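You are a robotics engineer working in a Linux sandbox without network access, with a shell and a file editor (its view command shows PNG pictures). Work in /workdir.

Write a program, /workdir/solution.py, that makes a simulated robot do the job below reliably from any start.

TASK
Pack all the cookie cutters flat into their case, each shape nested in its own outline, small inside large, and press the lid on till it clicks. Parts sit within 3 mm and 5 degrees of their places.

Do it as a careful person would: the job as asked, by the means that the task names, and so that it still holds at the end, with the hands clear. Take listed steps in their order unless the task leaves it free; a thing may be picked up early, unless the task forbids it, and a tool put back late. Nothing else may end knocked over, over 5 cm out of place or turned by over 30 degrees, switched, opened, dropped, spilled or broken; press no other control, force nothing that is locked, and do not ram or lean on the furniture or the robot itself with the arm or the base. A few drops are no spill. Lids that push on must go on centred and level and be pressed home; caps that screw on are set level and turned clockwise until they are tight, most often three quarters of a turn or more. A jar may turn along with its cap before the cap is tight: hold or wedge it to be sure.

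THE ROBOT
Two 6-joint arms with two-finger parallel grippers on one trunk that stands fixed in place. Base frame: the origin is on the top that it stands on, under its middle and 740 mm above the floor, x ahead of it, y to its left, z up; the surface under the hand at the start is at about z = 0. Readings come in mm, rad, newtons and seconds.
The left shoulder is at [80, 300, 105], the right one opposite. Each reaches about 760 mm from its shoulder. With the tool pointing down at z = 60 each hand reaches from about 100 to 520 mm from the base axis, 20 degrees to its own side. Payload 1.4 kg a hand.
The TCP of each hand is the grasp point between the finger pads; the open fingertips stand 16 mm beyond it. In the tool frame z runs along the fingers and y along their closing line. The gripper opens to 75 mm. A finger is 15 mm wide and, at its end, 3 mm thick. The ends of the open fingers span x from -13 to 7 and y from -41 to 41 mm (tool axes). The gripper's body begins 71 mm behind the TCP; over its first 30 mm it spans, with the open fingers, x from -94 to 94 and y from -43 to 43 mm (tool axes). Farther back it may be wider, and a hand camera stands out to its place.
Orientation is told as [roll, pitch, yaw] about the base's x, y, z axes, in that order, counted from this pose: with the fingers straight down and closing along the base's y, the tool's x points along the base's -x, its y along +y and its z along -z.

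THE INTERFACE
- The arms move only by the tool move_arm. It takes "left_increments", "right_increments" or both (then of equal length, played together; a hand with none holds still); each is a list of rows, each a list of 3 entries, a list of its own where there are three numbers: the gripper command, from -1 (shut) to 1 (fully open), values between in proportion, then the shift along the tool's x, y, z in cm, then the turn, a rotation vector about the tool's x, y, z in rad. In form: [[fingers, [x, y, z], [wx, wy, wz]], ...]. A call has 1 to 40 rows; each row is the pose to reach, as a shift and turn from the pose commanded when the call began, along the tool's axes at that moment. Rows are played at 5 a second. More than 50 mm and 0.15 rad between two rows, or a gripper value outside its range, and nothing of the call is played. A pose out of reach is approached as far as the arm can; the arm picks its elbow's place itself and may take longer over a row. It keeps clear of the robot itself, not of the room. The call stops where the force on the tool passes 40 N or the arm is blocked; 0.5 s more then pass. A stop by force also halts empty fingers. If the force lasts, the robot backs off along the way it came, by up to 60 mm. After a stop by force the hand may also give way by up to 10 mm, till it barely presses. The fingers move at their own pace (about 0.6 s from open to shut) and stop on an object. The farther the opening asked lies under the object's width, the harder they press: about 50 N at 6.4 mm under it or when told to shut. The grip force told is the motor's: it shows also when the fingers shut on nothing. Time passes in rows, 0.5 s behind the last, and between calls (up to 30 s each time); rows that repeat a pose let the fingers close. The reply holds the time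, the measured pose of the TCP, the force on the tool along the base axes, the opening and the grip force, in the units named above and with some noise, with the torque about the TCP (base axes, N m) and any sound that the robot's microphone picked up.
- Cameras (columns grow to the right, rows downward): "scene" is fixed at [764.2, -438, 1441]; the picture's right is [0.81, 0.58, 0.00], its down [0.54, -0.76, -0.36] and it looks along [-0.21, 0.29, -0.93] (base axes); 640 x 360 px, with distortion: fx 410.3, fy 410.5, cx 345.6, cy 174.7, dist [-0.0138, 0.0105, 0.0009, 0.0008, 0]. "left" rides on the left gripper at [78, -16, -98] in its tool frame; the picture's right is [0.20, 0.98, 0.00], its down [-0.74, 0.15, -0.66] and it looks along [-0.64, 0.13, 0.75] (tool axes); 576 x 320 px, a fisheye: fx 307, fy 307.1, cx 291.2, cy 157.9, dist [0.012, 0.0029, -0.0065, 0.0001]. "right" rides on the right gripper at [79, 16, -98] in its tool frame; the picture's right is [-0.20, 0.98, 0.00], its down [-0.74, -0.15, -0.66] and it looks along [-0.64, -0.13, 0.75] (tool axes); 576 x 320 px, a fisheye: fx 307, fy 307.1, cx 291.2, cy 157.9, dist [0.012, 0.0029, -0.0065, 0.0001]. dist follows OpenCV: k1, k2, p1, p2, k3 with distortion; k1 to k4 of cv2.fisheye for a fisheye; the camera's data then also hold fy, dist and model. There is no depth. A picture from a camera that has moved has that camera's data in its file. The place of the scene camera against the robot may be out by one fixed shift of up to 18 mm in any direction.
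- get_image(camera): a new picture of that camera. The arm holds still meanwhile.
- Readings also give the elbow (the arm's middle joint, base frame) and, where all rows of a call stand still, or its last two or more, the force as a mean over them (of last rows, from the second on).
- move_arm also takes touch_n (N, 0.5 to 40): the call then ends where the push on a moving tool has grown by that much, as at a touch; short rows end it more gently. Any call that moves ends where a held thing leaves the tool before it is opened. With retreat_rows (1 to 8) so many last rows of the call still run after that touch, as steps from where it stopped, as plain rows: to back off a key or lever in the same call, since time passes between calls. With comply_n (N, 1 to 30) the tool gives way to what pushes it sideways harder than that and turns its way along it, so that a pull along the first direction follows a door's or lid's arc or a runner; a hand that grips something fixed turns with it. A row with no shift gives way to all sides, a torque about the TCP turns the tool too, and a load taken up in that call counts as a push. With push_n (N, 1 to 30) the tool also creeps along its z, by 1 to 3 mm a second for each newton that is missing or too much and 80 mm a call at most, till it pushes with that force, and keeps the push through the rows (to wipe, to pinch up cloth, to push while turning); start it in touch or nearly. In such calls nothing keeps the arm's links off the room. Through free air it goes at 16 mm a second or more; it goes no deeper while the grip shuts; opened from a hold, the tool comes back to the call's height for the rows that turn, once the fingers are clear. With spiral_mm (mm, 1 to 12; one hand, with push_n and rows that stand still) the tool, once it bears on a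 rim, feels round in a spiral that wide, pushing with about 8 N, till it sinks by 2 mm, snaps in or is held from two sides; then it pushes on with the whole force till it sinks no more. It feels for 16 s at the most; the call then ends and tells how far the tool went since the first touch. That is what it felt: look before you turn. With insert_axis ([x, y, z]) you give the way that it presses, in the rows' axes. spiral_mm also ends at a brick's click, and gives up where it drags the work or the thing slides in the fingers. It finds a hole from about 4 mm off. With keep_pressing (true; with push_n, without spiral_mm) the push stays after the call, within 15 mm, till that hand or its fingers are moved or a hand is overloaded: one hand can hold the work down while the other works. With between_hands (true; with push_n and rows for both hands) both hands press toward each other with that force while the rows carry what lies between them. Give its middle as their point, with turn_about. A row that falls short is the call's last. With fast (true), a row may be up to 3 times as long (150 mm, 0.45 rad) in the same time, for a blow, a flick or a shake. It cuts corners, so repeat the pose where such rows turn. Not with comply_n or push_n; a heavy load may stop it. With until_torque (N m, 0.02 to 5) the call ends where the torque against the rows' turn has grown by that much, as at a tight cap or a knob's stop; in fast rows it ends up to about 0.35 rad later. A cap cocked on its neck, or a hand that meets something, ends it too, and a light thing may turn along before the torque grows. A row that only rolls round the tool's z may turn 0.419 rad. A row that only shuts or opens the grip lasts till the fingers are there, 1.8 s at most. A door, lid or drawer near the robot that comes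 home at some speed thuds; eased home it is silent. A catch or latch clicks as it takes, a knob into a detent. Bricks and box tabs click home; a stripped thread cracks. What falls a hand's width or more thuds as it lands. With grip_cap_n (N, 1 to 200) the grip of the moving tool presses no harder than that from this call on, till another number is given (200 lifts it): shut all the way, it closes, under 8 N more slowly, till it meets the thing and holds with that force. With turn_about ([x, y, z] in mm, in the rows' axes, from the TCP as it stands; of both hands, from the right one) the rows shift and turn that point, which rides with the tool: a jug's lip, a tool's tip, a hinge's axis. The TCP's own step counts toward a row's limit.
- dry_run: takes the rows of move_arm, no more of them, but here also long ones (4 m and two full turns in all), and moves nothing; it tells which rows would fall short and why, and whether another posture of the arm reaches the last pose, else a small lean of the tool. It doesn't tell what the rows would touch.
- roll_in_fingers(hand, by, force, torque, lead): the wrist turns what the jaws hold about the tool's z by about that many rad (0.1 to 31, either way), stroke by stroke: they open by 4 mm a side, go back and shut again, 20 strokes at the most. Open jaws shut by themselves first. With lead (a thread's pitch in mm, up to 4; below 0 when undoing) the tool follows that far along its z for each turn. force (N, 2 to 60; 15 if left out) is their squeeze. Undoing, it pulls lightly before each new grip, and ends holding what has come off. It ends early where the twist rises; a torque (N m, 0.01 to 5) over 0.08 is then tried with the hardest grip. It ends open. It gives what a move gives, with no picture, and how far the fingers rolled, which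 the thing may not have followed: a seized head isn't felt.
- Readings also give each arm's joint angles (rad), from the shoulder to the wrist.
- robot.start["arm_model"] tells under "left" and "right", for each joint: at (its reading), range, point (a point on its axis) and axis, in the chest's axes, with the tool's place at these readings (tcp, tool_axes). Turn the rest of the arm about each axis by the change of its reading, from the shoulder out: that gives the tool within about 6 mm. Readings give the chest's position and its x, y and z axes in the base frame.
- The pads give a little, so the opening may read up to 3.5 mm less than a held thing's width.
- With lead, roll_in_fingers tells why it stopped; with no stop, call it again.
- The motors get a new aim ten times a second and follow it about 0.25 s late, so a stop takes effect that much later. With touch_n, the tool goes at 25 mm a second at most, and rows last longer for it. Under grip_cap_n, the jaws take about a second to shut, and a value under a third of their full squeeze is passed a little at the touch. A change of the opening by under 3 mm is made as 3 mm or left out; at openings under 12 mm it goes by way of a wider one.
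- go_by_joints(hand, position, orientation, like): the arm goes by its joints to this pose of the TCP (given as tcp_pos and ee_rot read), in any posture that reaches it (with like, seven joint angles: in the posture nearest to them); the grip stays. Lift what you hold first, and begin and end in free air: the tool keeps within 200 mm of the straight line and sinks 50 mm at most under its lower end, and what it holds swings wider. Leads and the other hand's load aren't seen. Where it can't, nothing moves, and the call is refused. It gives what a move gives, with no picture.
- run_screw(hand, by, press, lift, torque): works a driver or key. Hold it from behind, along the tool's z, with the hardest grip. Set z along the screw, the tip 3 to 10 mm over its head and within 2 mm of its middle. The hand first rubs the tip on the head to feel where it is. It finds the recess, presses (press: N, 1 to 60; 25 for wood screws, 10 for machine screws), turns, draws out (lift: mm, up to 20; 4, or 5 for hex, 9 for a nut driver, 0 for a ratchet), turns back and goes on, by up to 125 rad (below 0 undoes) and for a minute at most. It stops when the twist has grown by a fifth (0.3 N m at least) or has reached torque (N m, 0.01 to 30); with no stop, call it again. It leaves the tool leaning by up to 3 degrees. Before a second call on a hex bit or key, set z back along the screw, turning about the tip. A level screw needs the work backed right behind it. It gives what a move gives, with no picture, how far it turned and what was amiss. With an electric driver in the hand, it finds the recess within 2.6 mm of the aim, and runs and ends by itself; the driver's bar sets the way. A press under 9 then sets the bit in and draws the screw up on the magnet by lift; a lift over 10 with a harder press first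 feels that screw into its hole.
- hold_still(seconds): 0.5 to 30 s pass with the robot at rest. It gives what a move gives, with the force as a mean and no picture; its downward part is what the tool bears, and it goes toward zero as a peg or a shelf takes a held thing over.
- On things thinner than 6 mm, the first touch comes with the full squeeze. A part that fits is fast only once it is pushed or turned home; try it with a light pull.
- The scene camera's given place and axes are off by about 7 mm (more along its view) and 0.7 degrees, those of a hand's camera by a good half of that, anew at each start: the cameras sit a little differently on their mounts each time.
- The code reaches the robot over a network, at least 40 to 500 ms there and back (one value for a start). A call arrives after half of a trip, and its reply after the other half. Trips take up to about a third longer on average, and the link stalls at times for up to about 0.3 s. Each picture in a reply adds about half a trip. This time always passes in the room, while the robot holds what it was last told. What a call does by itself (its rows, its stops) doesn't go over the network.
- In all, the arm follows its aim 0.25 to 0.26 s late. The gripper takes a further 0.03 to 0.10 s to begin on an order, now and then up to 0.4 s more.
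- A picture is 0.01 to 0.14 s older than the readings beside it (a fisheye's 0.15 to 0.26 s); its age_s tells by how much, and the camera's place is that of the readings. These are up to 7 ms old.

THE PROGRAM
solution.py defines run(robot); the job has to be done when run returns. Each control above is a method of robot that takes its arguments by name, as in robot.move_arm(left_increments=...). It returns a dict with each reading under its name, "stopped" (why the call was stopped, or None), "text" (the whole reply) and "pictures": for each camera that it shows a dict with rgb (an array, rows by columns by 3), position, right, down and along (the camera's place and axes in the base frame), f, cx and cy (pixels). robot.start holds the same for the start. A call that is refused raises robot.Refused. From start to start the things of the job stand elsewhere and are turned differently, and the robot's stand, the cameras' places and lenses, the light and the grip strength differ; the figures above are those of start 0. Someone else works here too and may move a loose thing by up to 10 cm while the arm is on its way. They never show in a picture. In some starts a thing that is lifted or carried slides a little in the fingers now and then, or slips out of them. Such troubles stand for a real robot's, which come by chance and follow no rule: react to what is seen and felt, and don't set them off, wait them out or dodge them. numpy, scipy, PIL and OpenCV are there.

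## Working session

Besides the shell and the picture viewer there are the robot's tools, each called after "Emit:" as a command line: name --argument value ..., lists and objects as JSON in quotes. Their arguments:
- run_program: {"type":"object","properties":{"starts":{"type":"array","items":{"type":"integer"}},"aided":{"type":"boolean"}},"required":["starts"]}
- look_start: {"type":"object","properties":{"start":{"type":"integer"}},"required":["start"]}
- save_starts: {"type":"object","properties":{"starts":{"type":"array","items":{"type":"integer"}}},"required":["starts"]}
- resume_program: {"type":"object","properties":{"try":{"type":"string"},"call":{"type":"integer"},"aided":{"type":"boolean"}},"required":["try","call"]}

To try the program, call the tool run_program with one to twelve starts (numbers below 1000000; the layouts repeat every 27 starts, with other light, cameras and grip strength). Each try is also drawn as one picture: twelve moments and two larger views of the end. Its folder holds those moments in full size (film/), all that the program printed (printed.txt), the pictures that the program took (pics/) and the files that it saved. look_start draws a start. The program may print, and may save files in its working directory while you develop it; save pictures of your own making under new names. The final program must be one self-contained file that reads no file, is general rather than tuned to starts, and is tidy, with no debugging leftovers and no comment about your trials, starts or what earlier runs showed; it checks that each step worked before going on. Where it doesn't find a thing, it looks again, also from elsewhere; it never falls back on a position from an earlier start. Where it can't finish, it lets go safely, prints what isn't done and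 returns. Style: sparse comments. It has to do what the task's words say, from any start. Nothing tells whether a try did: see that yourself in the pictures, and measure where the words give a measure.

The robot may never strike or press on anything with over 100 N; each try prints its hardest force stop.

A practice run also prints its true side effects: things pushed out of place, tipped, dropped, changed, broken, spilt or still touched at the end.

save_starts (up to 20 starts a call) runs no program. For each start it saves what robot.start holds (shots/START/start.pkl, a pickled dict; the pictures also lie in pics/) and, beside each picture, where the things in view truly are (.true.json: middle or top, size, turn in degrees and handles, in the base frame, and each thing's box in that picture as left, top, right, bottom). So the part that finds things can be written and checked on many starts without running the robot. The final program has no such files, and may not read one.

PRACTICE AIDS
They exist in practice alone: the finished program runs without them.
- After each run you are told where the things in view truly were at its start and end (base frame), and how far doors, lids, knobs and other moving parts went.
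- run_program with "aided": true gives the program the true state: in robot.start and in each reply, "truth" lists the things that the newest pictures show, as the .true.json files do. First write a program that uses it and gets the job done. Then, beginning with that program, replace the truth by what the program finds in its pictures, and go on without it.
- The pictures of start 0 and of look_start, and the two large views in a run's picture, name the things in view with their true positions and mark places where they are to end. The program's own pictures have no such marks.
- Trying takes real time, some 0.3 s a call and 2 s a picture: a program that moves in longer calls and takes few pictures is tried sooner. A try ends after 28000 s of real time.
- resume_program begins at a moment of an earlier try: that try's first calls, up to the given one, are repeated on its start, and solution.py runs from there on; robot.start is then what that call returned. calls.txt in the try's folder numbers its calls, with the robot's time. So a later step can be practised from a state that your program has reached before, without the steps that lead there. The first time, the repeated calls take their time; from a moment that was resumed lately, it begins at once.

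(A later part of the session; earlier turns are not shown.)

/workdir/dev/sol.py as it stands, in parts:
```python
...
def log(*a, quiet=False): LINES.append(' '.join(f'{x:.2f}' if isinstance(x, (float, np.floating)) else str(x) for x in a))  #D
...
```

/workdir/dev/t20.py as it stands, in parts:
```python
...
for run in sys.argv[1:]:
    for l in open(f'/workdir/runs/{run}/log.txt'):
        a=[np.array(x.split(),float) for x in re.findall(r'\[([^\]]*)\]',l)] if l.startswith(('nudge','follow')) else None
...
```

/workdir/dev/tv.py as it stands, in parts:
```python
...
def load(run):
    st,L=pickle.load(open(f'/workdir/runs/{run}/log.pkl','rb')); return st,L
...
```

```bash
cd /workdir; cat src/75_pack.py src/80_lid.py src/90_run.py; cat dev/harness.py dev/m1.py dev/build.sh dev/lg.sh
```

```text
class Packer(Worker):
    """Packs the cutters from the smallest on, each larger one lowered over those in its pocket."""

    def fit_packed(self, view, case, cutter, spread, reaches=(6, 4, 3, 2, 2)):
        others = [(c.body, case @ c.place) for c in self.table.nests[cutter.shape] if c is not cutter]
        return view.fit(cutter.body, case @ cutter.place, spread, reaches, others + self.load_in_view() + [(case_body(), case)])

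    def see_inner(self, view, case, cutter):
        """Measures a packed cutter that the held one partly hides."""
        fit = self.fit_packed(view, case, cutter, (3, 3, .3, .008, .008, .08))
        steady = self.fit_packed(view, case, cutter, (.1, .1, .1, .002, .002, .002), (2, 2))
        log('  nest', cutter.level, fit.share, steady.share, fit.count, twist(inv(self.table.seat(cutter.shape)) @ inv(case) @ fit.place) * [1, 1, 1, 1e3, 1e3, 1e3], quiet=True)  #D
        if fit.good(min(max(steady.share + .17, .5), .75), 20):
            cutter.place = levelled(inv(case) @ fit.place, CASE_FLOOR)
        elif not steady.good(.25, 10):
            raise Trouble(f'the {cutter} does not show in its pocket')

    def see_pocket(self, seat, over_nest):
        """Where the held cutter has to go: on its seat, or else round the one that stands there."""
        view, cutter, before = self.look(), self.held, self.table.case
        case = self.see_case(view)
        self.see_held(view, case)
        if case is None or gap(before, self.table.case)[0] > 20:
            raise Trouble('the case is not where it was')
        if over_nest:
            inner = self.table.nests[cutter.shape][-1]
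            self.see_inner(view, case, inner)
            turn = wrap(yaw_of(inner.place) - yaw_of(seat), 2 * PI / SYMMETRY[cutter.shape])
            seat = flat(*inner.place[:2, 3], yaw_of(seat) + turn, CASE_FLOOR)
        goal = self.arm.camera() @ case @ seat
        if cutter.shape == 'round':
            goal = goal @ flat(0, 0, yaw_of(inv(goal) @ self.arm.tool() @ self.grasp))
        return goal

    def tolerance(self):
        return np.array([.55, .55, 1.6, .032, .032, 1 if self.held.shape == 'round' else .022])

    def line_up(self, seat, over_nest, height):
        """Holds the cutter that high right over its goal."""
        arm, tolerance = self.arm, self.tolerance()
        threaded = bool(self.table.nests[self.held.shape]) and not over_nest
        for attempt in range(8):
            goal = raised(self.see_pocket(seat, over_nest), height)
            miss = arm.miss(self.grasp, goal)
            log('line up', height, miss * [1, 1, 1, 1e3, 1e3, 1e3], norm(miss / tolerance))  #D
            if norm(miss / tolerance / [1, 1, 1, 2, 2, 1]) < 1.2 + .15 * attempt:
                return goal
            if self.plan.rate(goal @ inv(self.grasp), arm.width, [self.held.shape], 0) == np.inf:
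                raise Trouble(f'the {self.held} sits too badly in the fingers')
            if not threaded and (norm(miss[:2]) > 5 or miss[2] > 8 or norm(miss[3:]) > .08):
                self.move([arm.angles(raised(goal, 6) @ inv(self.grasp))], step=8)
            arm.trim(self.grasp, goal, tolerance, 4 + int(max(miss[2], 0) / 6))
        raise Trouble(f'the {self.held} could not be lined up')

    def pass_rim(self, seat, over_nest, rim):
        """Lowers the held cutter past a rim of that height."""
        arm, tolerance = self.arm, self.tolerance() * [.9, .9, .75, 1.7, 1.7, 1.4]
        for _ in range(4):
            goal = raised(self.line_up(seat, over_nest, rim + 3.5), -7.5)
            arm.edge_toward(self.grasp, goal, tolerance, 8)
            if arm.miss(self.grasp, goal)[2] > 1.8:
                arm.trim(self.grasp, goal, tolerance, 2)
            miss = arm.miss(self.grasp, self.see_pocket(seat, over_nest))
            log('passed', rim, miss * [1, 1, 1, 1e3, 1e3, 1e3])  #D
            if miss[2] + 20 * norm(miss[3:5]) < rim - .5 and norm(miss[:2]) < 1.8:
                return
        raise Trouble(f'the {self.held} does not go in')

    def insert(self):
        """Sets the held cutter into its pocket. False if this grip does not allow it."""
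        arm, plan, table, cutter = self.arm, self.plan, self.table, self.held
        if arm is not self.main or not table.due(cutter) or tilt_of(self.grasp @ DOWN) > .5 or arm.width < 15:
            return False
        seats = [table.seat(cutter.shape, k) for k in range(SYMMETRY[cutter.shape])]
        costs = [plan.rate(table.case @ seat @ inv(self.grasp), arm.width + 14, [cutter.shape]) for seat in seats]
        seat = seats[np.argmin(costs)]
        if min(costs) == np.inf or not self.go_to_first([raised(table.case @ seat, HEIGHT + 13) @ inv(self.grasp)]):
            return False
        if table.nests[cutter.shape]:
            self.pass_rim(seat, True, HEIGHT)
        try:
            self.pass_rim(seat, False, CASE_RIDGE - CASE_FLOOR)
        except Trouble as trouble:
            log('low trouble', trouble)  #D
            miss = arm.miss(self.grasp, table.case @ seat)
            if arm.width < self.held_width - 12 or norm(miss[:2]) > 3 or miss[2] > 12:
                raise
        cutter.place = levelled(inv(table.case) @ arm.tool() @ self.grasp, CASE_FLOOR)
        table.nests[cutter.shape].append(cutter)
        self.let_go()
        self.check_nest(cutter.shape, at_hand=True)
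        return True

    def off_seat(self, cutter):
        """The cutter's distance and turn from its seat, as a share of what is allowed."""
        off = inv(self.table.seat(cutter.shape)) @ cutter.place
        turn = wrap(yaw_of(off), 2 * PI / SYMMETRY[cutter.shape]) * (cutter.shape != 'round')
        return max(norm(off[:3, 3]) / 3, abs(turn) / np.radians(5), tilt_of(off) / np.radians(5))

    def measure_nest(self, view, case, nest):
        """How far each cutter of a nest is off its seat; nan for those that do not show."""
        outer, off = nest[-1], np.full(len(nest), np.nan)
        lying, free = (self.fit_packed(view, case, outer, spread) for spread in ((3, 3, .4, .008, .008, .08), (4, 4, 4, .1, .1, .1)))
        log('CHECK', str(outer), lying.share, free.share, twist(inv(case @ self.table.seat(outer.shape)) @ lying.place)[:2], twist(inv(case @ self.table.seat(outer.shape)) @ free.place)[:5] * [1, 1, 1, 1e3, 1e3])  #D
        if lying.good(max(.62, free.share - .12)):
            outer.place = levelled(inv(case) @ lying.place, CASE_FLOOR)
            off[-1] = self.off_seat(outer)
        elif free.good(.75):
            outer.place = inv(case) @ free.place
            off[-1] = max(self.off_seat(outer), .76)
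        for k, cutter in enumerate(nest[:-1]):
            fit = self.fit_packed(view, case, cutter, (1.5, 1.5, .3, .008, .008, .03), (3, 2, 2))
            if fit.good(.6, 20):
                cutter.place = levelled(inv(case) @ fit.place, CASE_FLOOR)
                off[k] = self.off_seat(cutter)
        log('  inner', off * 3)  #D
        return off

    def check_nest(self, shape, at_hand=False):
        """Looks at a nest, from more sides if in doubt. Cutters that sit badly count as loose again."""
        table = self.table
        nest = table.nests[shape]
        votes = np.zeros(len(nest))
        for attempt in range(-at_hand, 4):
            view = self.go_and_look(apply(table.case @ table.seat(shape), HEIGHT * UP), attempt) if attempt >= 0 else self.look()
            case = self.see_case(view)
            if case is None:
                self.find_case()
                continue
            off = self.measure_nest(view, case, nest)
            if off[-1] < .75 and not (off[:-1] > .8).any():
                return
            votes += off > .75
            if votes.max() >= 3:
                break
        first = np.argmax(votes >= 2) if votes.max() >= 2 else len(nest) - 1
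        bad = nest[first]
        while len(nest) > first:
            table.add(nest[-1], table.case @ nest.pop().place)
        raise Trouble(f'the {bad} is not on its seat')

    def find_cutter(self, spot):
        """Looks for the cutter that the table has at a spot."""
        near = spot.place[:2, 3]
        for attempt in range(3):
            cutter = self.spot_cutter(self.go_and_look(np.r_[near, HEIGHT / 2], attempt), spot.level, near, 40 + 40 * attempt)
            if cutter:
                return cutter
        self.table.remove(spot)
        self.table.empty_spots.append(spot)
        raise Trouble(f'the {spot} is not where it seemed to be')

    def search(self, level):
        """Looks all over the table for a cutter, first where the scene picture does not show it bare."""
        table = self.table
        unknown = cv2.blur(np.float32(table.top.top & ~table.top.bare), (61, 61))
        targets = [xy for xy in GRID[::58, ::58].reshape(-1, 2)
                   if table.top.overhang[cell(xy)] < 30 and self.plan.polar(xy)[1] < 780]
        for xy in [table.case[:2, 3]] + sorted(targets, key=lambda xy: -unknown[cell(xy)]):
            view = self.go_and_look(np.r_[xy, HEIGHT / 2], len(self.plan.shunned), heights=(150, 200))
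            self.spot_cutter(view, level, xy, 130)
            self.survey()
            spots = [c for c in table.loose if c.level == level]
            if spots:
                return spots
        table.empty_spots.clear()
        raise Trouble(f'a {SIZES[level]} cutter was not found')

    def take(self, spot):
        cutter, plan = spot if spot.shape else self.find_cutter(spot), self.plan
        return (self.pick(cutter, plan.picks(cutter, cutter.place), self.see_again)
                or self.pick(cutter, plan.pinches(cutter), self.see_again))

    def fetch(self, level):
        """Takes a cutter of that size or one that is in its way, with the other arm if need be."""
        table = self.table
        spots = [c for c in table.loose if c.level == level] or self.search(level)
        cutter = min(spots, key=lambda c: abs(self.plan.polar(c.place[:2, 3])[1] - 330) - 1000 * bool(c.shape)
                     - 2000 * table.covers(c.place[:2, 3]))
        cutter = cutter if cutter.shape else self.find_cutter(cutter)
        if self.take(cutter):
            return
        near = [c for c in table.loose if c is not cutter and gap(c.place, cutter.place)[0] < c.radius + cutter.radius + 25]
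        if any(self.take(other) for other in sorted(near, key=lambda c: c.level)):
            return
        if self.nearer_to_idle(cutter):
            self.change_arms()
            if self.take(cutter):
                return
        trouble, cutter.shape = Trouble(f'there is no clear way to the {cutter}'), None
        raise trouble

    def stow(self):
        """Packs the held cutter, or else stands it aside for a better grip."""
        cutter, plan = self.held, self.plan
        self.attempts += 1
        if self.attempts > 1:
            self.find_case()
        if self.attempts > 3 or not self.insert():
            self.set_aside(lambda place: any(grip.cost < 50 for grip in plan.picks(cutter, place)))
            if self.attempts > 1 and self.table.nests[cutter.shape]:
                self.check_nest(cutter.shape)
        self.survey()

    def pack_next(self):
        """Packs one more cutter. True once all are in and have been looked over."""
        if self.held is None:
            if self.arm is not self.main:
                self.change_arms()
            levels = [level for level in range(4) if self.table.missing(level)]
            if not levels:
                for shape in POCKETS:
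                    self.check_nest(shape)
                return True
            self.fetch(max(levels))
        self.stow()
        return False

    def pack(self):
        if not any(self.persist(self.pack_next, 10) for _ in range(45)):
            raise Trouble('the cutters did not all go in')


class Closer(Packer):
    """Fetches the lid and presses it on."""

    def __init__(self, robot):
        super().__init__(robot)
        self.clicked = False

    def see_lid(self, lid, view=None, wide=False):
        view, back = view or self.look(), inv(self.arm.camera())
        start, others = back @ lid.place, [(case_body(), back @ self.table.case)] if lid.place[2, 3] < 8 else []
        fit = view.fit(lid.body, start, (15, 15, 4, .03, .03, .1), ROUGH, others)
        for height, lean in ((0, .08), (17, .2), (CASE_RIM, .2)):
            if fit.good(.7, 50) and not (wide and height == 0):
                break
            starts = [view.slide(lid.body, back @ levelled(lid.place, height) @ flat(0, 0, turn), 60)
                      for turn in np.arange(-5, 6) * .14]
            fit = max([view.fit(lid.body, T, (25, 25, 15, lean, lean, .1), ROUGH, others * (height == 0)) for T in starts] + [fit],
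                      key=lambda f: f.count)
        log('lid', fit.share, fit.count, twist(inv(start) @ fit.place) * [1, 1, 1, 1e3, 1e3, 1e3])  #D
        if not fit.good(.55, 50):
            self.table.trust['lid'] = .35
            raise Trouble('the lid is not where it was')
        place = self.arm.camera() @ fit.place
        if tilt_of(place) < .08 and (place[2, 3] < 10 or gap(place, self.table.case)[0] > 200):
            self.arm.learn('thing', fit, wide)
            place = self.arm.camera() @ fit.place
            place = levelled(place, np.clip(place[2, 3], -3, 3))
        self.table.add(lid, place)

    def find_lid(self):
        table = self.table
        for attempt in range(4):
            if table.lid is not None:
                lid = Lid(table.lid)
                try:
                    self.see_lid(lid, self.go_and_look(apply(lid.place, LID_TOP * UP), attempt, heights=(110, 150, 200)), True)
                    return lid
                except Trouble as trouble:
                    print(f'Looking again: {trouble}.')
            self.stand_back(attempt)
        raise Trouble('the lid was not found')

    def draw_in(self, lid):
        """Pinches the rim of a far lid's knob and slides the lid nearer. False if this arm cannot."""
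        arm, plan, home = self.arm, self.plan, self.main.chain.base[:2]
        grip = self.reach(lid, (g for g in plan.knob_pinches(lid.place)[:8] if plan.lane(lid.place, g, home)), self.see_lid)
        if grip is None:
            return False
        lane = plan.lane(lid.place, grip, home)
        if lane:
            self.shut(lid, grip, 12.)
            arm.follow([arm.angles(T) for T in lane], step=16, free=False)
            self.table.lid = levelled(arm.tool() @ grip.shut)
            log('dragged', self.table.lid[:2, 3], arm.width, arm.tool()[2, 3] - lane[-1][2, 3])  #D
        self.back_off(grip)
        self.climb()
        return True

    def fetch_lid(self):
        """Ends with the lid held by an upright hand."""
        for _ in range(8):
            if self.held is not None:
                if self.attempts < 3 and tilt_of(self.grasp @ DOWN) < .36:
                    return
                self.set_aside(lambda place: any(tilt_of(g.open @ DOWN) < .2 for g in self.plan.knob_grips(place)[:1]))
            if self.arm is not self.main:
                self.change_arms()
            lid = self.find_lid()
            if self.pick(lid, self.plan.knob_grips(lid.place), self.see_lid) or self.draw_in(lid):
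                continue
            if self.nearer_to_idle(lid):
                self.change_arms()
                lid = self.find_lid()
                if self.draw_in(lid):
                    continue
            raise Trouble('the lid is out of reach')
        raise Trouble('the lid could not be brought near')

    def sight_case(self, seat):
        """The held lid hides the case, so this looks at it from either side."""
        arm, plan = self.arm, self.plan
        arm.loosen()
        over, seen = raised(seat, 16) @ inv(self.grasp), 0
        for side in (1, -1):
            shifts = [np.r_[distance * unit_at(side * angle), 0] for distance in (190, 160, 220) for angle in (1.4, 1.1, 1.7, .7)]
            poses = [pose(levelled(over @ DOWN)[:3, :3] @ (shift * [-1, 1, 1])) @ over for shift in shifts]
            if self.go_to_first([T for T in poses if plan.rate(T, arm.width) < 4]):
                view = self.look()
                self.see_held(view)
                seen += self.see_case(view, wide=True) is not None
        if not seen:
            raise Trouble('the case is not where it was')

    def seat_lid(self, corner):
        """Hooks a lowered corner of the lid over the case, draws it against the walls and levels the lid."""
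        arm, plan, table = self.arm, self.plan, self.table
        turns = [flat(0, 0, k * PI / 2, CASE_RIM) for k in range(4)]
        turn = min(turns, key=lambda T: plan.rate(table.case @ T @ inv(self.grasp), arm.width))
        self.sight_case(table.case @ turn)
        seat, way = table.case @ turn, np.r_[unit_at(PI / 4 + corner * PI / 2), 0]

        def lid_at(out, height, lean):
            return seat @ pose(out * way + height * UP, lean * np.cross(UP, way))

        if not self.go_to_first([lid_at(9, 20, .06) @ inv(self.grasp)]):
            raise Trouble('there is no clear way to the case')
        self.see_held(self.look())
        self.move([arm.angles(lid_at(9, 6, .06) @ inv(self.grasp))], step=8)
        tolerance = np.array([1.2, 1.2, 1, .012, .012, .006])
        for goal in (lid_at(9, 1.5, .06), lid_at(2, 1.5, .06)):
            arm.trim(self.grasp, goal, tolerance)
            log('seat', arm.miss(self.grasp, goal) * [1, 1, 1, 1e3, 1e3, 1e3])  #D
        for goal in (lid_at(-4, 1, .06), lid_at(-4, -3, .03), lid_at(-2, -8, 0)):
            self.move([arm.angles(goal @ inv(self.grasp))], step=4, free=False)
            log('seat', arm.miss(self.grasp, seat) * [1, 1, 1, 1e3, 1e3, 1e3])  #D
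        return seat

    def press_lid(self, seat):
        """Settles the lid with a wiggle, then presses harder and harder till it clicks."""
        arm = self.arm

        def press(q, force, step):
            order = arm.pressed(q, force)
            arm.play(arm.spaced([arm.aim, order], step, False) + [order])
            log('press', force, arm.miss(self.grasp, seat) * [1, 1, 1, 1e3, 1e3, 1e3], arm.reply[arm.side + '_force'], arm.heard)  #D
            self.clicked = 'snap' in arm.heard or 'click' in arm.heard

        arm.heard, rest = '', arm.angles(raised(seat, -8) @ inv(self.grasp))
        for turn in (0, .03, -.03, 0):
            press(rest + [0, 0, 0, 0, 0, turn], 5, 6)
        seated, rest = arm.miss(self.grasp, seat)[2] < -6.5, arm.q
        for force in (14, 20, 26, 32, 38, 46, 56):
            if seated and not self.clicked and arm.width > 20:
                press(rest, force, 9)
        arm.play(arm.spaced([arm.aim, arm.q], 14, False))
        if not self.clicked:
            raise Trouble('the lid did not click' if seated else 'the lid did not settle on the case')

    def close(self):
        if not self.clicked:
            self.fetch_lid()
            self.attempts += 1
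            self.press_lid(self.seat_lid(len(self.plan.shunned)))
        if self.held is not None:
            self.let_go(50)
        self.climb()
        lid = Lid(raised(self.table.case, CASE_RIM - 11))
        self.see_lid(lid, self.go_and_look(apply(lid.place, LID_TOP * UP), len(self.plan.shunned), heights=(150, 200)))
        log('END', twist(inv(self.table.case) @ lid.place))  #D
        if gap(lid.place, self.table.case)[0] > 45 or tilt_of(lid.place) > .06:
            raise Trouble('the lid does not lie level on the case')


def run(robot):
    job = Closer(robot)
    try:
        job.persist(job.prepare, 3)
        job.pack()
        job.persist(job.close, 12)
        print('The cutters are packed and the lid has clicked shut.')
    except Trouble as trouble:
        job.let_go_safely()
        left = [f'{SIZES[level]} {shape}' for level in range(4) for shape in job.table.missing(level)]
        print(f'Not done, as {trouble}. Not packed: {", ".join(left) or "none"}.',
              'The lid has clicked.' if job.clicked else 'The lid is not on.')

import pickle, time, traceback
LOG=[]; LIMIT=900
class Spy:
    def __init__(s,robot): s.r=robot; s.start=robot.start; s.Refused=robot.Refused
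    def __getattr__(s,name):
        def f(**kw):
            t=time.time()
            if len(LOG)>LIMIT: raise RuntimeError('call limit')
            try: r=getattr(s.r,name)(**kw)
            except s.Refused as e: LOG.append(dict(call=name,kw=kw,refused=str(e))); raise
            k=dict(r)
            if 'pictures' in k: k['pictures']={c:dict(p,rgb=cv2.imencode('.png',np.asarray(p['rgb']))[1]) for c,p in k['pictures'].items()}
            LOG.append(dict(call=name,kw=kw,r=k,dt=time.time()-t))
            if name=='get_image': log('#%d'%len(LOG),kw['camera'])
            return r
        return f
real_run=run
def run(robot):
    t=time.time()
    try: dev_main(Spy(robot))
    except Exception: log(traceback.format_exc()); print(traceback.format_exc()[-200:])
    finally:
        print('calls',len(LOG),'real',round(time.time()-t))
        if True:
            pickle.dump((robot.start,LOG),open('log.pkl','wb')); open('log.txt','w').write('\n'.join(LINES))
LIMIT=1600
def dev_main(robot): real_run(robot)
#!/bin/bash
cd /workdir; cat src/[0-9]*.py > dev/sol.py; cp dev/sol.py solution.py
[ -n "$1" ] && cat "$@" >> solution.py
python3 -m py_compile solution.py
#!/bin/bash
for r in "$@"; do echo == $r; grep -v '^nudge\|^follow\|^#\|^case\|^held\|^steady\|^again\|^survey\|^at grasp\|^tips\|^  nest\|^line up\|^passed\|^spot\|^  inner' /workdir/runs/$r/log.txt | sed 's/  */ /g; s/^STOP.*stops so far/STOP/' | cut -c1-${W:-150}; done
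```

```bash
cd /workdir; ls runs | grep 024; cat dev/score.py; cat dev/replay.py; python3 dev/score.py $(ls runs | grep 024_) 2>&1 | tail -70
```

```text
024_start54
024_start55
024_start56
024_start57
024_start60
024_start61
024_start66
024_start68
024_start69
024_start76
024_start78
024_start80
"""score.py RUN...: true offsets of the cutters (aided runs), last sight of each"""
import pickle,sys,numpy as np
P={'star':(-45,45),'heart':(45,45),'round':(-45,-45),'square':(45,-45)}; S={'star':72,'heart':360,'round':1e-9,'square':90}
for run in sys.argv[1:]:
    st,L=pickle.load(open(f'/workdir/runs/{run}/log.pkl','rb')); o={}; case=None
    for e in L:
        T={t['name']:t for t in e.get('r',{}).get('truth',[])}
        case=T.get('cookie cutter case',case)
        for n,t in T.items():
            if n.endswith('cutter') and case:
                a=np.radians(case['yaw']); d=np.array(t['centre'][:2])-case['centre'][:2]; sh=n.split()[1]
                d=np.array([[np.cos(a),np.sin(a)],[-np.sin(a),np.cos(a)]])@d-P[sh]
                o[n]=(d,(t['yaw']-case['yaw']+S[sh]/2)%S[sh]-S[sh]/2,t['centre'][2],t['tilt'])
    print(run,'; '.join(f"{n[:2]}{n.split()[1][:2]} {d[0]:.0f},{d[1]:.0f} {y:.0f}d"+(f' z{z} t{t}' if abs(z-19)>1 or t>1 else '') for n,(d,y,z,t) in sorted(o.items(),key=lambda k:k[0].split()[::-1])))
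"""python3 replay.py RUN [solution]: replays a run's replies through the present code"""
import sys,pickle,cv2,numpy as np,importlib.util
class Replay:
    replay=True
    class Refused(Exception): pass
    class End(BaseException): pass
    def __init__(s,run,until=None): s.start,s.L=pickle.load(open(f'/workdir/runs/{run}/log.pkl','rb')); s.k=0; s.until=until or len(s.L)
    def __getattr__(s,name):
        def f(**kw):
            if s.k>=s.until: raise s.End()
            e=s.L[s.k]; s.k+=1
            if e['call']!=name: print('DIVERGED at',s.k,e['call'],name); raise s.End()
            if 'refused' in e: raise s.Refused(e['refused'])
            return unpack(e['r'])
        return f
def unpack(r):
    r=dict(r)
    if 'pictures' in r: r['pictures']={c:dict(p,rgb=cv2.imdecode(p['rgb'],1)) for c,p in r['pictures'].items()}
    return r
def module(path):
    spec=importlib.util.spec_from_file_location('m',path); m=importlib.util.module_from_spec(spec); spec.loader.exec_module(m); return m
def until(run,n,path=None):
    """state of the program just after call n"""
    m=module(path or f'/workdir/runs/{run}/solution.py'); R=Replay(run,n); keep=[]
    init=m.Worker.__init__
    def spy(self,robot): keep.append(self); init(self,robot)
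    m.Worker.__init__=spy
    look=m.Arm.look; views=[]
    def l(self):
        v=look(self); v.cam=self.camera(); v.n=R.k; views.append(v); return v
    m.Arm.look=l
    try: m.dev_main(R)
    except R.End: pass
    except m.Trouble as e: print('trouble',e)
    return m,keep[0],views
024_start54 lahe 0,0 1d; mehe 1,2 1d; smhe 0,3 0d; laro -1,2 0d; mero 0,2 0d; smro 0,0 0d; tiro 0,0 0d; lasq 0,1 0d; mesq 1,2 0d; smsq 0,1 0d; last -2,-1 0d; mest 3,2 0d; smst 2,1 1d
024_start55 lahe 1,-1 0d; mehe 0,1 0d; smhe 0,1 1d; laro 0,1 0d; mero 0,1 -0d; smro 0,1 -0d; tiro -1,0 -0d; lasq 0,1 0d; mesq 1,1 0d; smsq 1,1 0d; last 3,2 1d; mest 0,4 1d; smst 1,2 0d
024_start56 lahe 1,1 -1d; mehe 2,2 0d; smhe 1,2 1d; laro 459,0 -0d z11.0 t0; mero -0,1 -0d; smro 0,0 -0d; tiro 2,0 0d; lasq 166,-41 38d z11.0 t0; mesq 0,1 1d; smsq 1,0 1d; last -194,-15 3d z11.0 t0; mest 46,-109 -23d z32.0 t90; smst 5,5 0d
024_start57 lahe 0,0 1d; mehe 0,0 0d; smhe 1,1 0d; laro 548,81 -0d z11.0 t0; mero -1,0 0d; smro 0,0 -0d; tiro -0,-0 -0d; lasq 2,2 0d; mesq 0,1 0d; smsq 1,2 0d; last -2,-1 0d; mest 1,-1 0d; smst -2,1 0d
024_start60 lahe 69,-198 -57d z11.0 t0; mehe 1,1 0d; smhe 0,1 0d; laro 348,-35 -0d z11.0 t0; mero -156,125 -0d z11.0 t180; smro -6,5 0d; tiro -6,6 0d; lasq -56,340 18d z11.0 t0; mesq 1,2 0d; smsq 0,0 1d; last -382,-97 -33d z11.0 t0; mest 1,-3 0d; smst -3,0 0d
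024_start61 lahe 0,-1 0d; mehe 1,1 0d; smhe 1,1 0d; laro 1,-0 -0d; mero 1,1 0d; smro 1,-0 0d; tiro -0,-2 -0d; lasq -0,-1 0d; mesq 2,1 0d; smsq 2,1 0d; last -0,4 -1d; mest 1,-1 0d; smst -2,2 0d
024_start66 lahe 1,1 0d; mehe 0,2 0d; smhe 1,1 -1d; laro -0,-0 -0d; mero -1,-1 -0d; smro -0,-0 0d; tiro 0,0 0d; lasq -0,0 -1d; mesq 1,0 0d; smsq 1,0 0d; last 0,2 0d; mest -2,1 0d; smst -1,2 0d
024_start68 lahe 1,-0 0d; mehe 0,0 1d; smhe 0,2 0d; laro 0,0 -0d; mero -0,-0 0d; smro -1,0 -0d; tiro -0,-0 -0d; lasq 0,1 0d; mesq -0,0 0d; smsq -0,-1 0d; last -0,3 1d; mest 0,2 1d; smst -2,1 0d
024_start69 lahe -1,0 -1d; mehe -2,-0 -1d; smhe -2,-0 0d; laro 0,0 0d; mero 1,-0 0d; smro 1,-0 0d; tiro -0,-0 -0d; lasq 1,-1 0d; mesq 1,0 -1d; smsq 0,-0 0d; last -318,-75 -32d z11.0 t0; mest 1,-3 0d; smst -2,0 0d
024_start76 lahe 138,-16 20d z11.0 t0; mehe -0,1 0d; smhe -0,1 0d; laro 420,60 -0d z11.0 t0; mero -1,-1 -0d; smro -0,-0 -0d; tiro -0,-0 -0d; lasq 102,-62 -23d z11.0 t0; mesq 0,1 1d; smsq 0,1 0d; last -155,-133 -5d z11.0 t0; mest -436,145 13d z11.0 t0; smst -1,-3 0d
024_start78 lahe -0,-0 -1d; mehe -0,-0 1d; smhe 0,2 1d; laro 1,-0 -0d; mero 0,-1 0d; smro -0,-0 0d; tiro -0,-0 -0d; lasq -0,-1 -1d; mesq -0,-1 0d; smsq -0,-2 0d; last -3,0 0d; mest -2,-3 0d; smst 0,-2 -1d
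024_start80 lahe 1,1 0d; mehe 0,0 1d; smhe 0,0 0d; laro -1,-1 -0d; mero -1,-1 -0d; smro -1,-1 0d; tiro 0,0 0d; lasq 0,-0 0d; mesq 0,-0 0d; smsq 0,-0 0d; last -3,0 0d; mest -0,3 0d; smst 1,0 1d
```

```bash
cd /workdir; W=170 dev/lg.sh 024_start60 | head -150
```

```text
== 024_start60
pick tiny round cutter [254.7 -59.9 0.1] cost 0.90 q [ 967.4 342.7 1829.7 956.9 -19.3 -598.8]
take tiny round cutter 39.22 38.20
CHECK tiny round cutter 0.80 0.79 [-1. 0.1] [ -0.9 0.2 -1. -15.9 -3.8]
pick small heart cutter [ 517. -248. -0.6] cost 50.25 q [ 25.9 774.7 1152.8 1198.5 -18. 1549.7]
take small heart cutter 37.76 36.70
aside [ 422.9 -411.8] 1
put down [ 1.5 -1.2 1. -5.9 -3.3 1.4]
pick small heart cutter [ 421. -411.5 0. ] cost 3.52 q [-206.9 496.9 1599.4 1062.3 396.2 1668. ]
take small heart cutter 37.76 37.10
CHECK small heart cutter 0.96 0.96 [-1.9 -0.4] [-1.3 -0. -1.3 -6. 2.8]
pick small square cutter [253.7 183.8 1. ] cost 3.41 q [1138.4 868.2 964.7 976.4 -323.4 -725.6]
take small square cutter 37.00 36.40
CHECK small square cutter 0.99 0.99 [-0.9 -0.4] [-0.9 -0.4 -0.2 -0.6 8.1]
pick small star cutter [483.9 111.7 -0.3] cost 51.76 q [838.6 960.4 888.6 706.6 306.5 504.2]
TROUBLE the small star cutter is not where it was
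pick small star cutter [482.6 112.2 0.4] cost 51.92 q [ 662.5 982.6 857.2 764.8 -549.8 -697.2]
take small star cutter 34.02 32.80
aside [125.8 74.4] 1
put down [ 3.6 3.8 3.7 11.7 -3.5 -7.2]
pick small star cutter [129.3 78.3 0. ] cost 0.90 q [1284.6 518. 1560.2 1045.6 -13.6 1331.7]
take small star cutter 34.02 34.20
CHECK small star cutter 0.95 0.96 [ 0.2 -0.3] [ -0.1 0.2 -2.1 -12.7 4. ]
pick small round cutter [ 750.3 -331.9 -0.2] cost 6.93 q [ -19.7 1032.4 862.4 537.3 -126.2 -1668.4]
glide [ 0.9 1.1 -1.6] 0.94
glide [1.9 0.7 1. ] 0.92
take small round cutter 2.00 3.20
aside [ 495.7 -411.7] 1
put down [-1.8 0.2 -0.3 -2.5 4.9 -1.7]
pick small round cutter [ 497.5 -411.9 0. ] cost 0.90 q [-175. 871.4 968.9 1281.6 -17.9 -929.2]
take small round cutter 46.28 45.00
CHECK small round cutter 0.65 0.69 [0.4 0.2] [ 0.7 -1.1 -4.2 -4.1 -53. ]
pick medium star cutter [ 328.6 -107.5 -0.2] cost 0.90 q [ 664.1 430.7 1696.2 997.1 -15.4 -203.1]
take medium star cutter 43.92 44.30
low trouble the medium star cutter does not go in
CHECK medium star cutter 0.92 0.93 [2.6 1.2] [ 2.6 1.3 -0.5 -13.3 2. ]
CHECK medium star cutter 0.97 0.97 [2.8 1.1] [ 2.8 1.1 -0.3 14.8 10.6]
CHECK medium star cutter 0.96 0.96 [2.7 1.1] [ 2.7 1.1 -0.1 -8.4 4.7]
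TROUBLE the medium star cutter is not on its seat
pick medium star cutter [455. -37.1 8. ] cost 1.03 q [ 496.6 839.8 991.2 1287.7 -21.3 1774. ]
take medium star cutter 43.92 44.30
CHECK medium star cutter 0.97 0.95 [-0.9 -1.1] [-0.9 -1. -0.6 -6.9 -6.1]
pick medium square cutter [ 330. -387.4 -0. ] cost 1.47 q [-268.4 407. 1765.3 1094.8 9.5 -160. ]
take medium square cutter 44.00 43.60
TROUBLE the medium square cutter could not be lined up
TROUBLE the medium square cutter sits too badly in the fingers
TROUBLE the medium square cutter could not be lined up
aside [332.1 -87.9] 1
put down [-1.1 -1.1 -1.1 -5.1 8.9 -3.3]
CHECK small square cutter 0.42 0.44 [2.8 0.5] [ 2.9 0.9 -1.4 -35.1 34.7]
CHECK small square cutter 0.47 0.44 [2.4 0.7] [ 2.7 1.3 -0.9 -18. 8.5]
CHECK small square cutter 0.45 0.45 [3. 0.7] [ 9.3 -1.4 -7.6 52.4 -5.5]
CHECK small square cutter 0.42 0.70 [2.7 0.6] [ -0. 1.4 -3. -197.1 201.7]
TROUBLE the small square cutter is not on its seat
pick small square cutter [ 544.9 -127.8 8. ] cost 2.18 q [ 209.9 987.5 751.5 1347.4 -165.8 1814.6]
TROUBLE the fingers did not get down beside the small square cutter
pick small square cutter [ 537.7 -126.6 6.6] cost 3.37 q [ 356.1 873.5 927.8 1036.6 93.9 403.4]
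take small square cutter 37.00 36.40
low trouble the small square cutter could not be lined up
CHECK small square cutter 0.96 0.98 [-1.8 -1.2] [-1.7 -1.3 -0.4 -2.1 3.7]
pick medium square cutter [331. -89. 0.] cost 2.72 q [ 684.4 223.7 1966.9 688.3 171.9 694.4]
take medium square cutter 44.00 43.60
TROUBLE the small square cutter does not show in its pocket
TROUBLE the small square cutter does not show in its pocket
TROUBLE the small square cutter does not show in its pocket
aside [332.1 -87.9] 1
put down [ -3.6 -1.7 -0.2 -12.1 15.6 1.9]
CHECK small square cutter 0.95 0.95 [-5.3 -5.2] [-5.1 -5.4 -0.6 3.3 4.8]
CHECK small square cutter 0.83 0.85 [-5.1 -5. ] [-4.9 -4.8 -0.7 -4.3 -8.8]
CHECK small square cutter 0.94 0.95 [-5.4 -5.1] [-5.2 -5.2 -0.3 -0.8 5.8]
TROUBLE the small square cutter is not on its seat
pick small square cutter [ 537. -133.6 8. ] cost 2.99 q [ 342.6 854.7 963.5 1014.3 78.7 347.4]
take small square cutter 37.00 40.00
CHECK small square cutter 0.93 0.93 [-0.9 -1.1] [-0.8 -1.1 -0.4 -8.6 2. ]
pick medium square cutter [328.5 -89.6 0. ] cost 2.72 q [ 687.8 215.2 1976.1 686.3 172. 692.4]
take medium square cutter 44.00 43.60
TROUBLE the small square cutter does not show in its pocket
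TROUBLE the small square cutter does not show in its pocket
TROUBLE the small square cutter does not show in its pocket
aside [332.1 -87.9] 1
put down [-2.9 -1.9 -0.2 -9.1 13.9 7.8]
CHECK small square cutter 0.88 0.92 [-8.3 -2.2] [-6.8 -1.6 -2. -3.9 2.8]
CHECK small square cutter 0.82 0.85 [-7.9 -1.5] [-7.6 -1. -1.2 -0.9 -9.1]
CHECK small square cutter 0.97 0.97 [-8.4 -2.2] [-7.8 -2.5 -1. -2.9 6.1]
TROUBLE the small square cutter is not on its seat
pick small square cutter [ 534. -130.7 8. ] cost 2.99 q [ 352. 843.6 978.4 1011.1 88.7 381.8]
take small square cutter 37.00 36.40
CHECK small square cutter 0.99 0.99 [-2.2 -0.9] [-2.1 -0.9 -0.5 -3.5 5. ]
CHECK small square cutter 0.90 0.92 [-2.4 -0.5] [-0. 0.3 -2.5 2.4 4.1]
CHECK small square cutter 0.91 0.92 [-2.4 -0.2] [-2.3 -0. -0.6 -7.4 -0.8]
TROUBLE the small square cutter is not on its seat
pick small square cutter [ 540.1 -128.7 8. ] cost 3.01 q [ 351.7 883.6 909.4 1040.1 83.7 368.5]
take small square cutter 37.00 36.40
low trouble the small square cutter could not be lined up
CHECK small square cutter 0.99 0.99 [-2.1 -1.5] [-2.2 -1.4 -0. 2.5 8.2]
CHECK small square cutter 0.90 0.91 [-1.7 -1.2] [-0.2 -0.7 -1.9 0.3 3. ]
pick medium square cutter [329.2 -89.8 0. ] cost 2.73 q [ 686.3 217.6 1971.2 688.3 168.6 681.7]
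take medium square cutter 44.00 43.60
aside [332.1 -87.9] 1
put down [-0.3 -1.1 0. -9. 12.5 8.9]
pick medium square cutter [331.7 -89. 0. ] cost 2.72 q [ 683.1 226.5 1962.5 692.4 165.4 676. ]
take medium square cutter 44.00 43.60
low trouble the medium square cutter could not be lined up
CHECK medium square cutter 0.90 0.91 [0.1 0.5] [ 0.7 0.2 -0.4 -11. 1.7]
pick medium heart cutter [255.8 12.6 0.3] cost 3.52 q [ 933.9 279.9 1900.8 735.4 -389.7 -1036.6]
take medium heart cutter 44.76 43.90
TROUBLE the small heart cutter does not show in its pocket
TROUBLE the small heart cutter does not show in its pocket
CHECK medium heart cutter 0.97 0.97 [ 1.1 -0. ] [ 1.3 0.1 -0.8 -6.1 4.8]
pick medium round cutter [ 420.5 -278.9 -0.5] cost 0.91 q [ 53.6 546.3 1525.5 1050.7 -15. 94.6]
take medium round cutter 53.34 51.80
TROUBLE the small round cutter does not show in its pocket
TROUBLE the small round cutter does not show in its pocket
TROUBLE the small round cutter does not show in its pocket
aside [ 439.8 -299.8] 1
STOP : [243.1, -301.9, 312.9] right joints allow a turn about the tool's z of: [1.92, -2.094] chest position: [-0.2, 0.2, 104.8] chest axes: [[1.0, 0.0, 0.0], [0.0, 1.0, 
TROUBLE the arm was stopped
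aside [ 439.8 -299.8] 1
TROUBLE the medium round cutter has slipped out
pick medium round cutter [ 484.1 -349. -0.4] cost 0.91 q [-204.1 720.6 1244. 1161.5 -16.3 1132. ]
take medium round cutter 53.34 51.80
TROUBLE the small round cutter does not show in its pocket
TROUBLE the small round cutter does not show in its pocket
TROUBLE the small round cutter does not show in its pocket
aside [296.7 -2.7] 1
put down [-0.7 0.4 -1.5 -0.9 8.2 0.8]
CHECK small round cutter 0.10 0.34 [-3.4 2.6] [ -1.2 1.7 -2.3 -187.1 -55.8]
CHECK small round cutter 0.37 0.68 [-5.6 3.9] [ -6. 4. -0.7 -33.8 -25.1]
CHECK small round cutter 0.19 0.17 [3.4 0.1] [ 0.9 1.8 3.7 108.9 59.1]
CHECK small round cutter 0.09 0.32 [-3.1 1.3] [ -0.3 2.5 -5.7 -166. -38.1]
TROUBLE the small round cutter is not on its seat
pick small round cutter [ 452.7 -127.9 8. ] cost 1.03 q [ 472.6 795.2 1073.6 1251.9 -18.7 -637.2]
take small round cutter 46.28 48.60
TROUBLE the tiny round cutter does not show in its pocket
aside [332.1 -87.9] 1
put down [-2.7 -0. -0.8 -6.2 15.4 -1.9]
```

```bash
cd /workdir; cat > dev/tl.py <<'E'
"""tl.py RUN a b shape: log lines from call a to b with the true offsets of that shape's cutters from their seat"""
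import pickle,sys,re,numpy as np
P={'star':(-45,45),'heart':(45,45),'round':(-45,-45),'square':(45,-45)}; S={'star':72,'heart':360,'round':1e-9,'square':90}
run,a,b,sh=sys.argv[1],int(sys.argv[2]),int(sys.argv[3]),sys.argv[4]
skip=sys.argv[5] if len(sys.argv)>5 else '^(follow|case|steady|survey|tips|held)'
st,L=pickle.load(open(f'/workdir/runs/{run}/log.pkl','rb')); case=None; tr={}
for k,e in enumerate(L):
    T={t['name']:t for t in e.get('r',{}).get('truth',[])}
    case=T.get('cookie cutter case',case); s=''
    for n,t in sorted(T.items()):
        if n.endswith('cutter') and case and n.split()[1]==sh:
            an=np.radians(case['yaw']); d=np.array(t['centre'][:2])-case['centre'][:2]
            d=np.array([[np.cos(an),np.sin(an)],[-np.sin(an),np.cos(an)]])@d-P[sh]
            if np.hypot(*d)<40: s+=f" {n[:2]}({d[0]:.1f},{d[1]:.1f},z{t['centre'][2]-19:.0f} y{(t['yaw']-case['yaw']+S[sh]/2)%S[sh]-S[sh]/2:.0f} t{t['tilt']})"
    tr[k+1]=s
n=0
for l in open(f'/workdir/runs/{run}/log.txt'):
    l=re.sub(' +',' ',l.rstrip()); m=re.match(r'#(\d+)',l)
    if m: n=int(m.group(1)); l+=tr[n]
    if a<=n<=b and not re.match(skip,l): print(l[:170])
E
grep -n "medium square\|^#" runs/024_start60/log.txt | grep -B1 "medium square" | head -20
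```

```text
653:#397 right
655:pick medium square cutter [ 330.  -387.4   -0. ] cost 1.47 q [-268.4  407.  1765.3 1094.8    9.5 -160. ]
--
660:#402 right
668:take medium square cutter 44.00 43.60
--
739:#451 right
748:TROUBLE the medium square cutter could not be lined up
--
805:#492 right
810:TROUBLE the medium square cutter sits too badly in the fingers
--
885:#539 right
894:TROUBLE the medium square cutter could not be lined up
--
1044:#644 scene
1046:pick medium square cutter [331. -89.   0.] cost 2.72 q [ 684.4  223.7 1966.9  688.3  171.9  694.4]
--
1051:#649 right
1059:take medium square cutter 44.00 43.60
```

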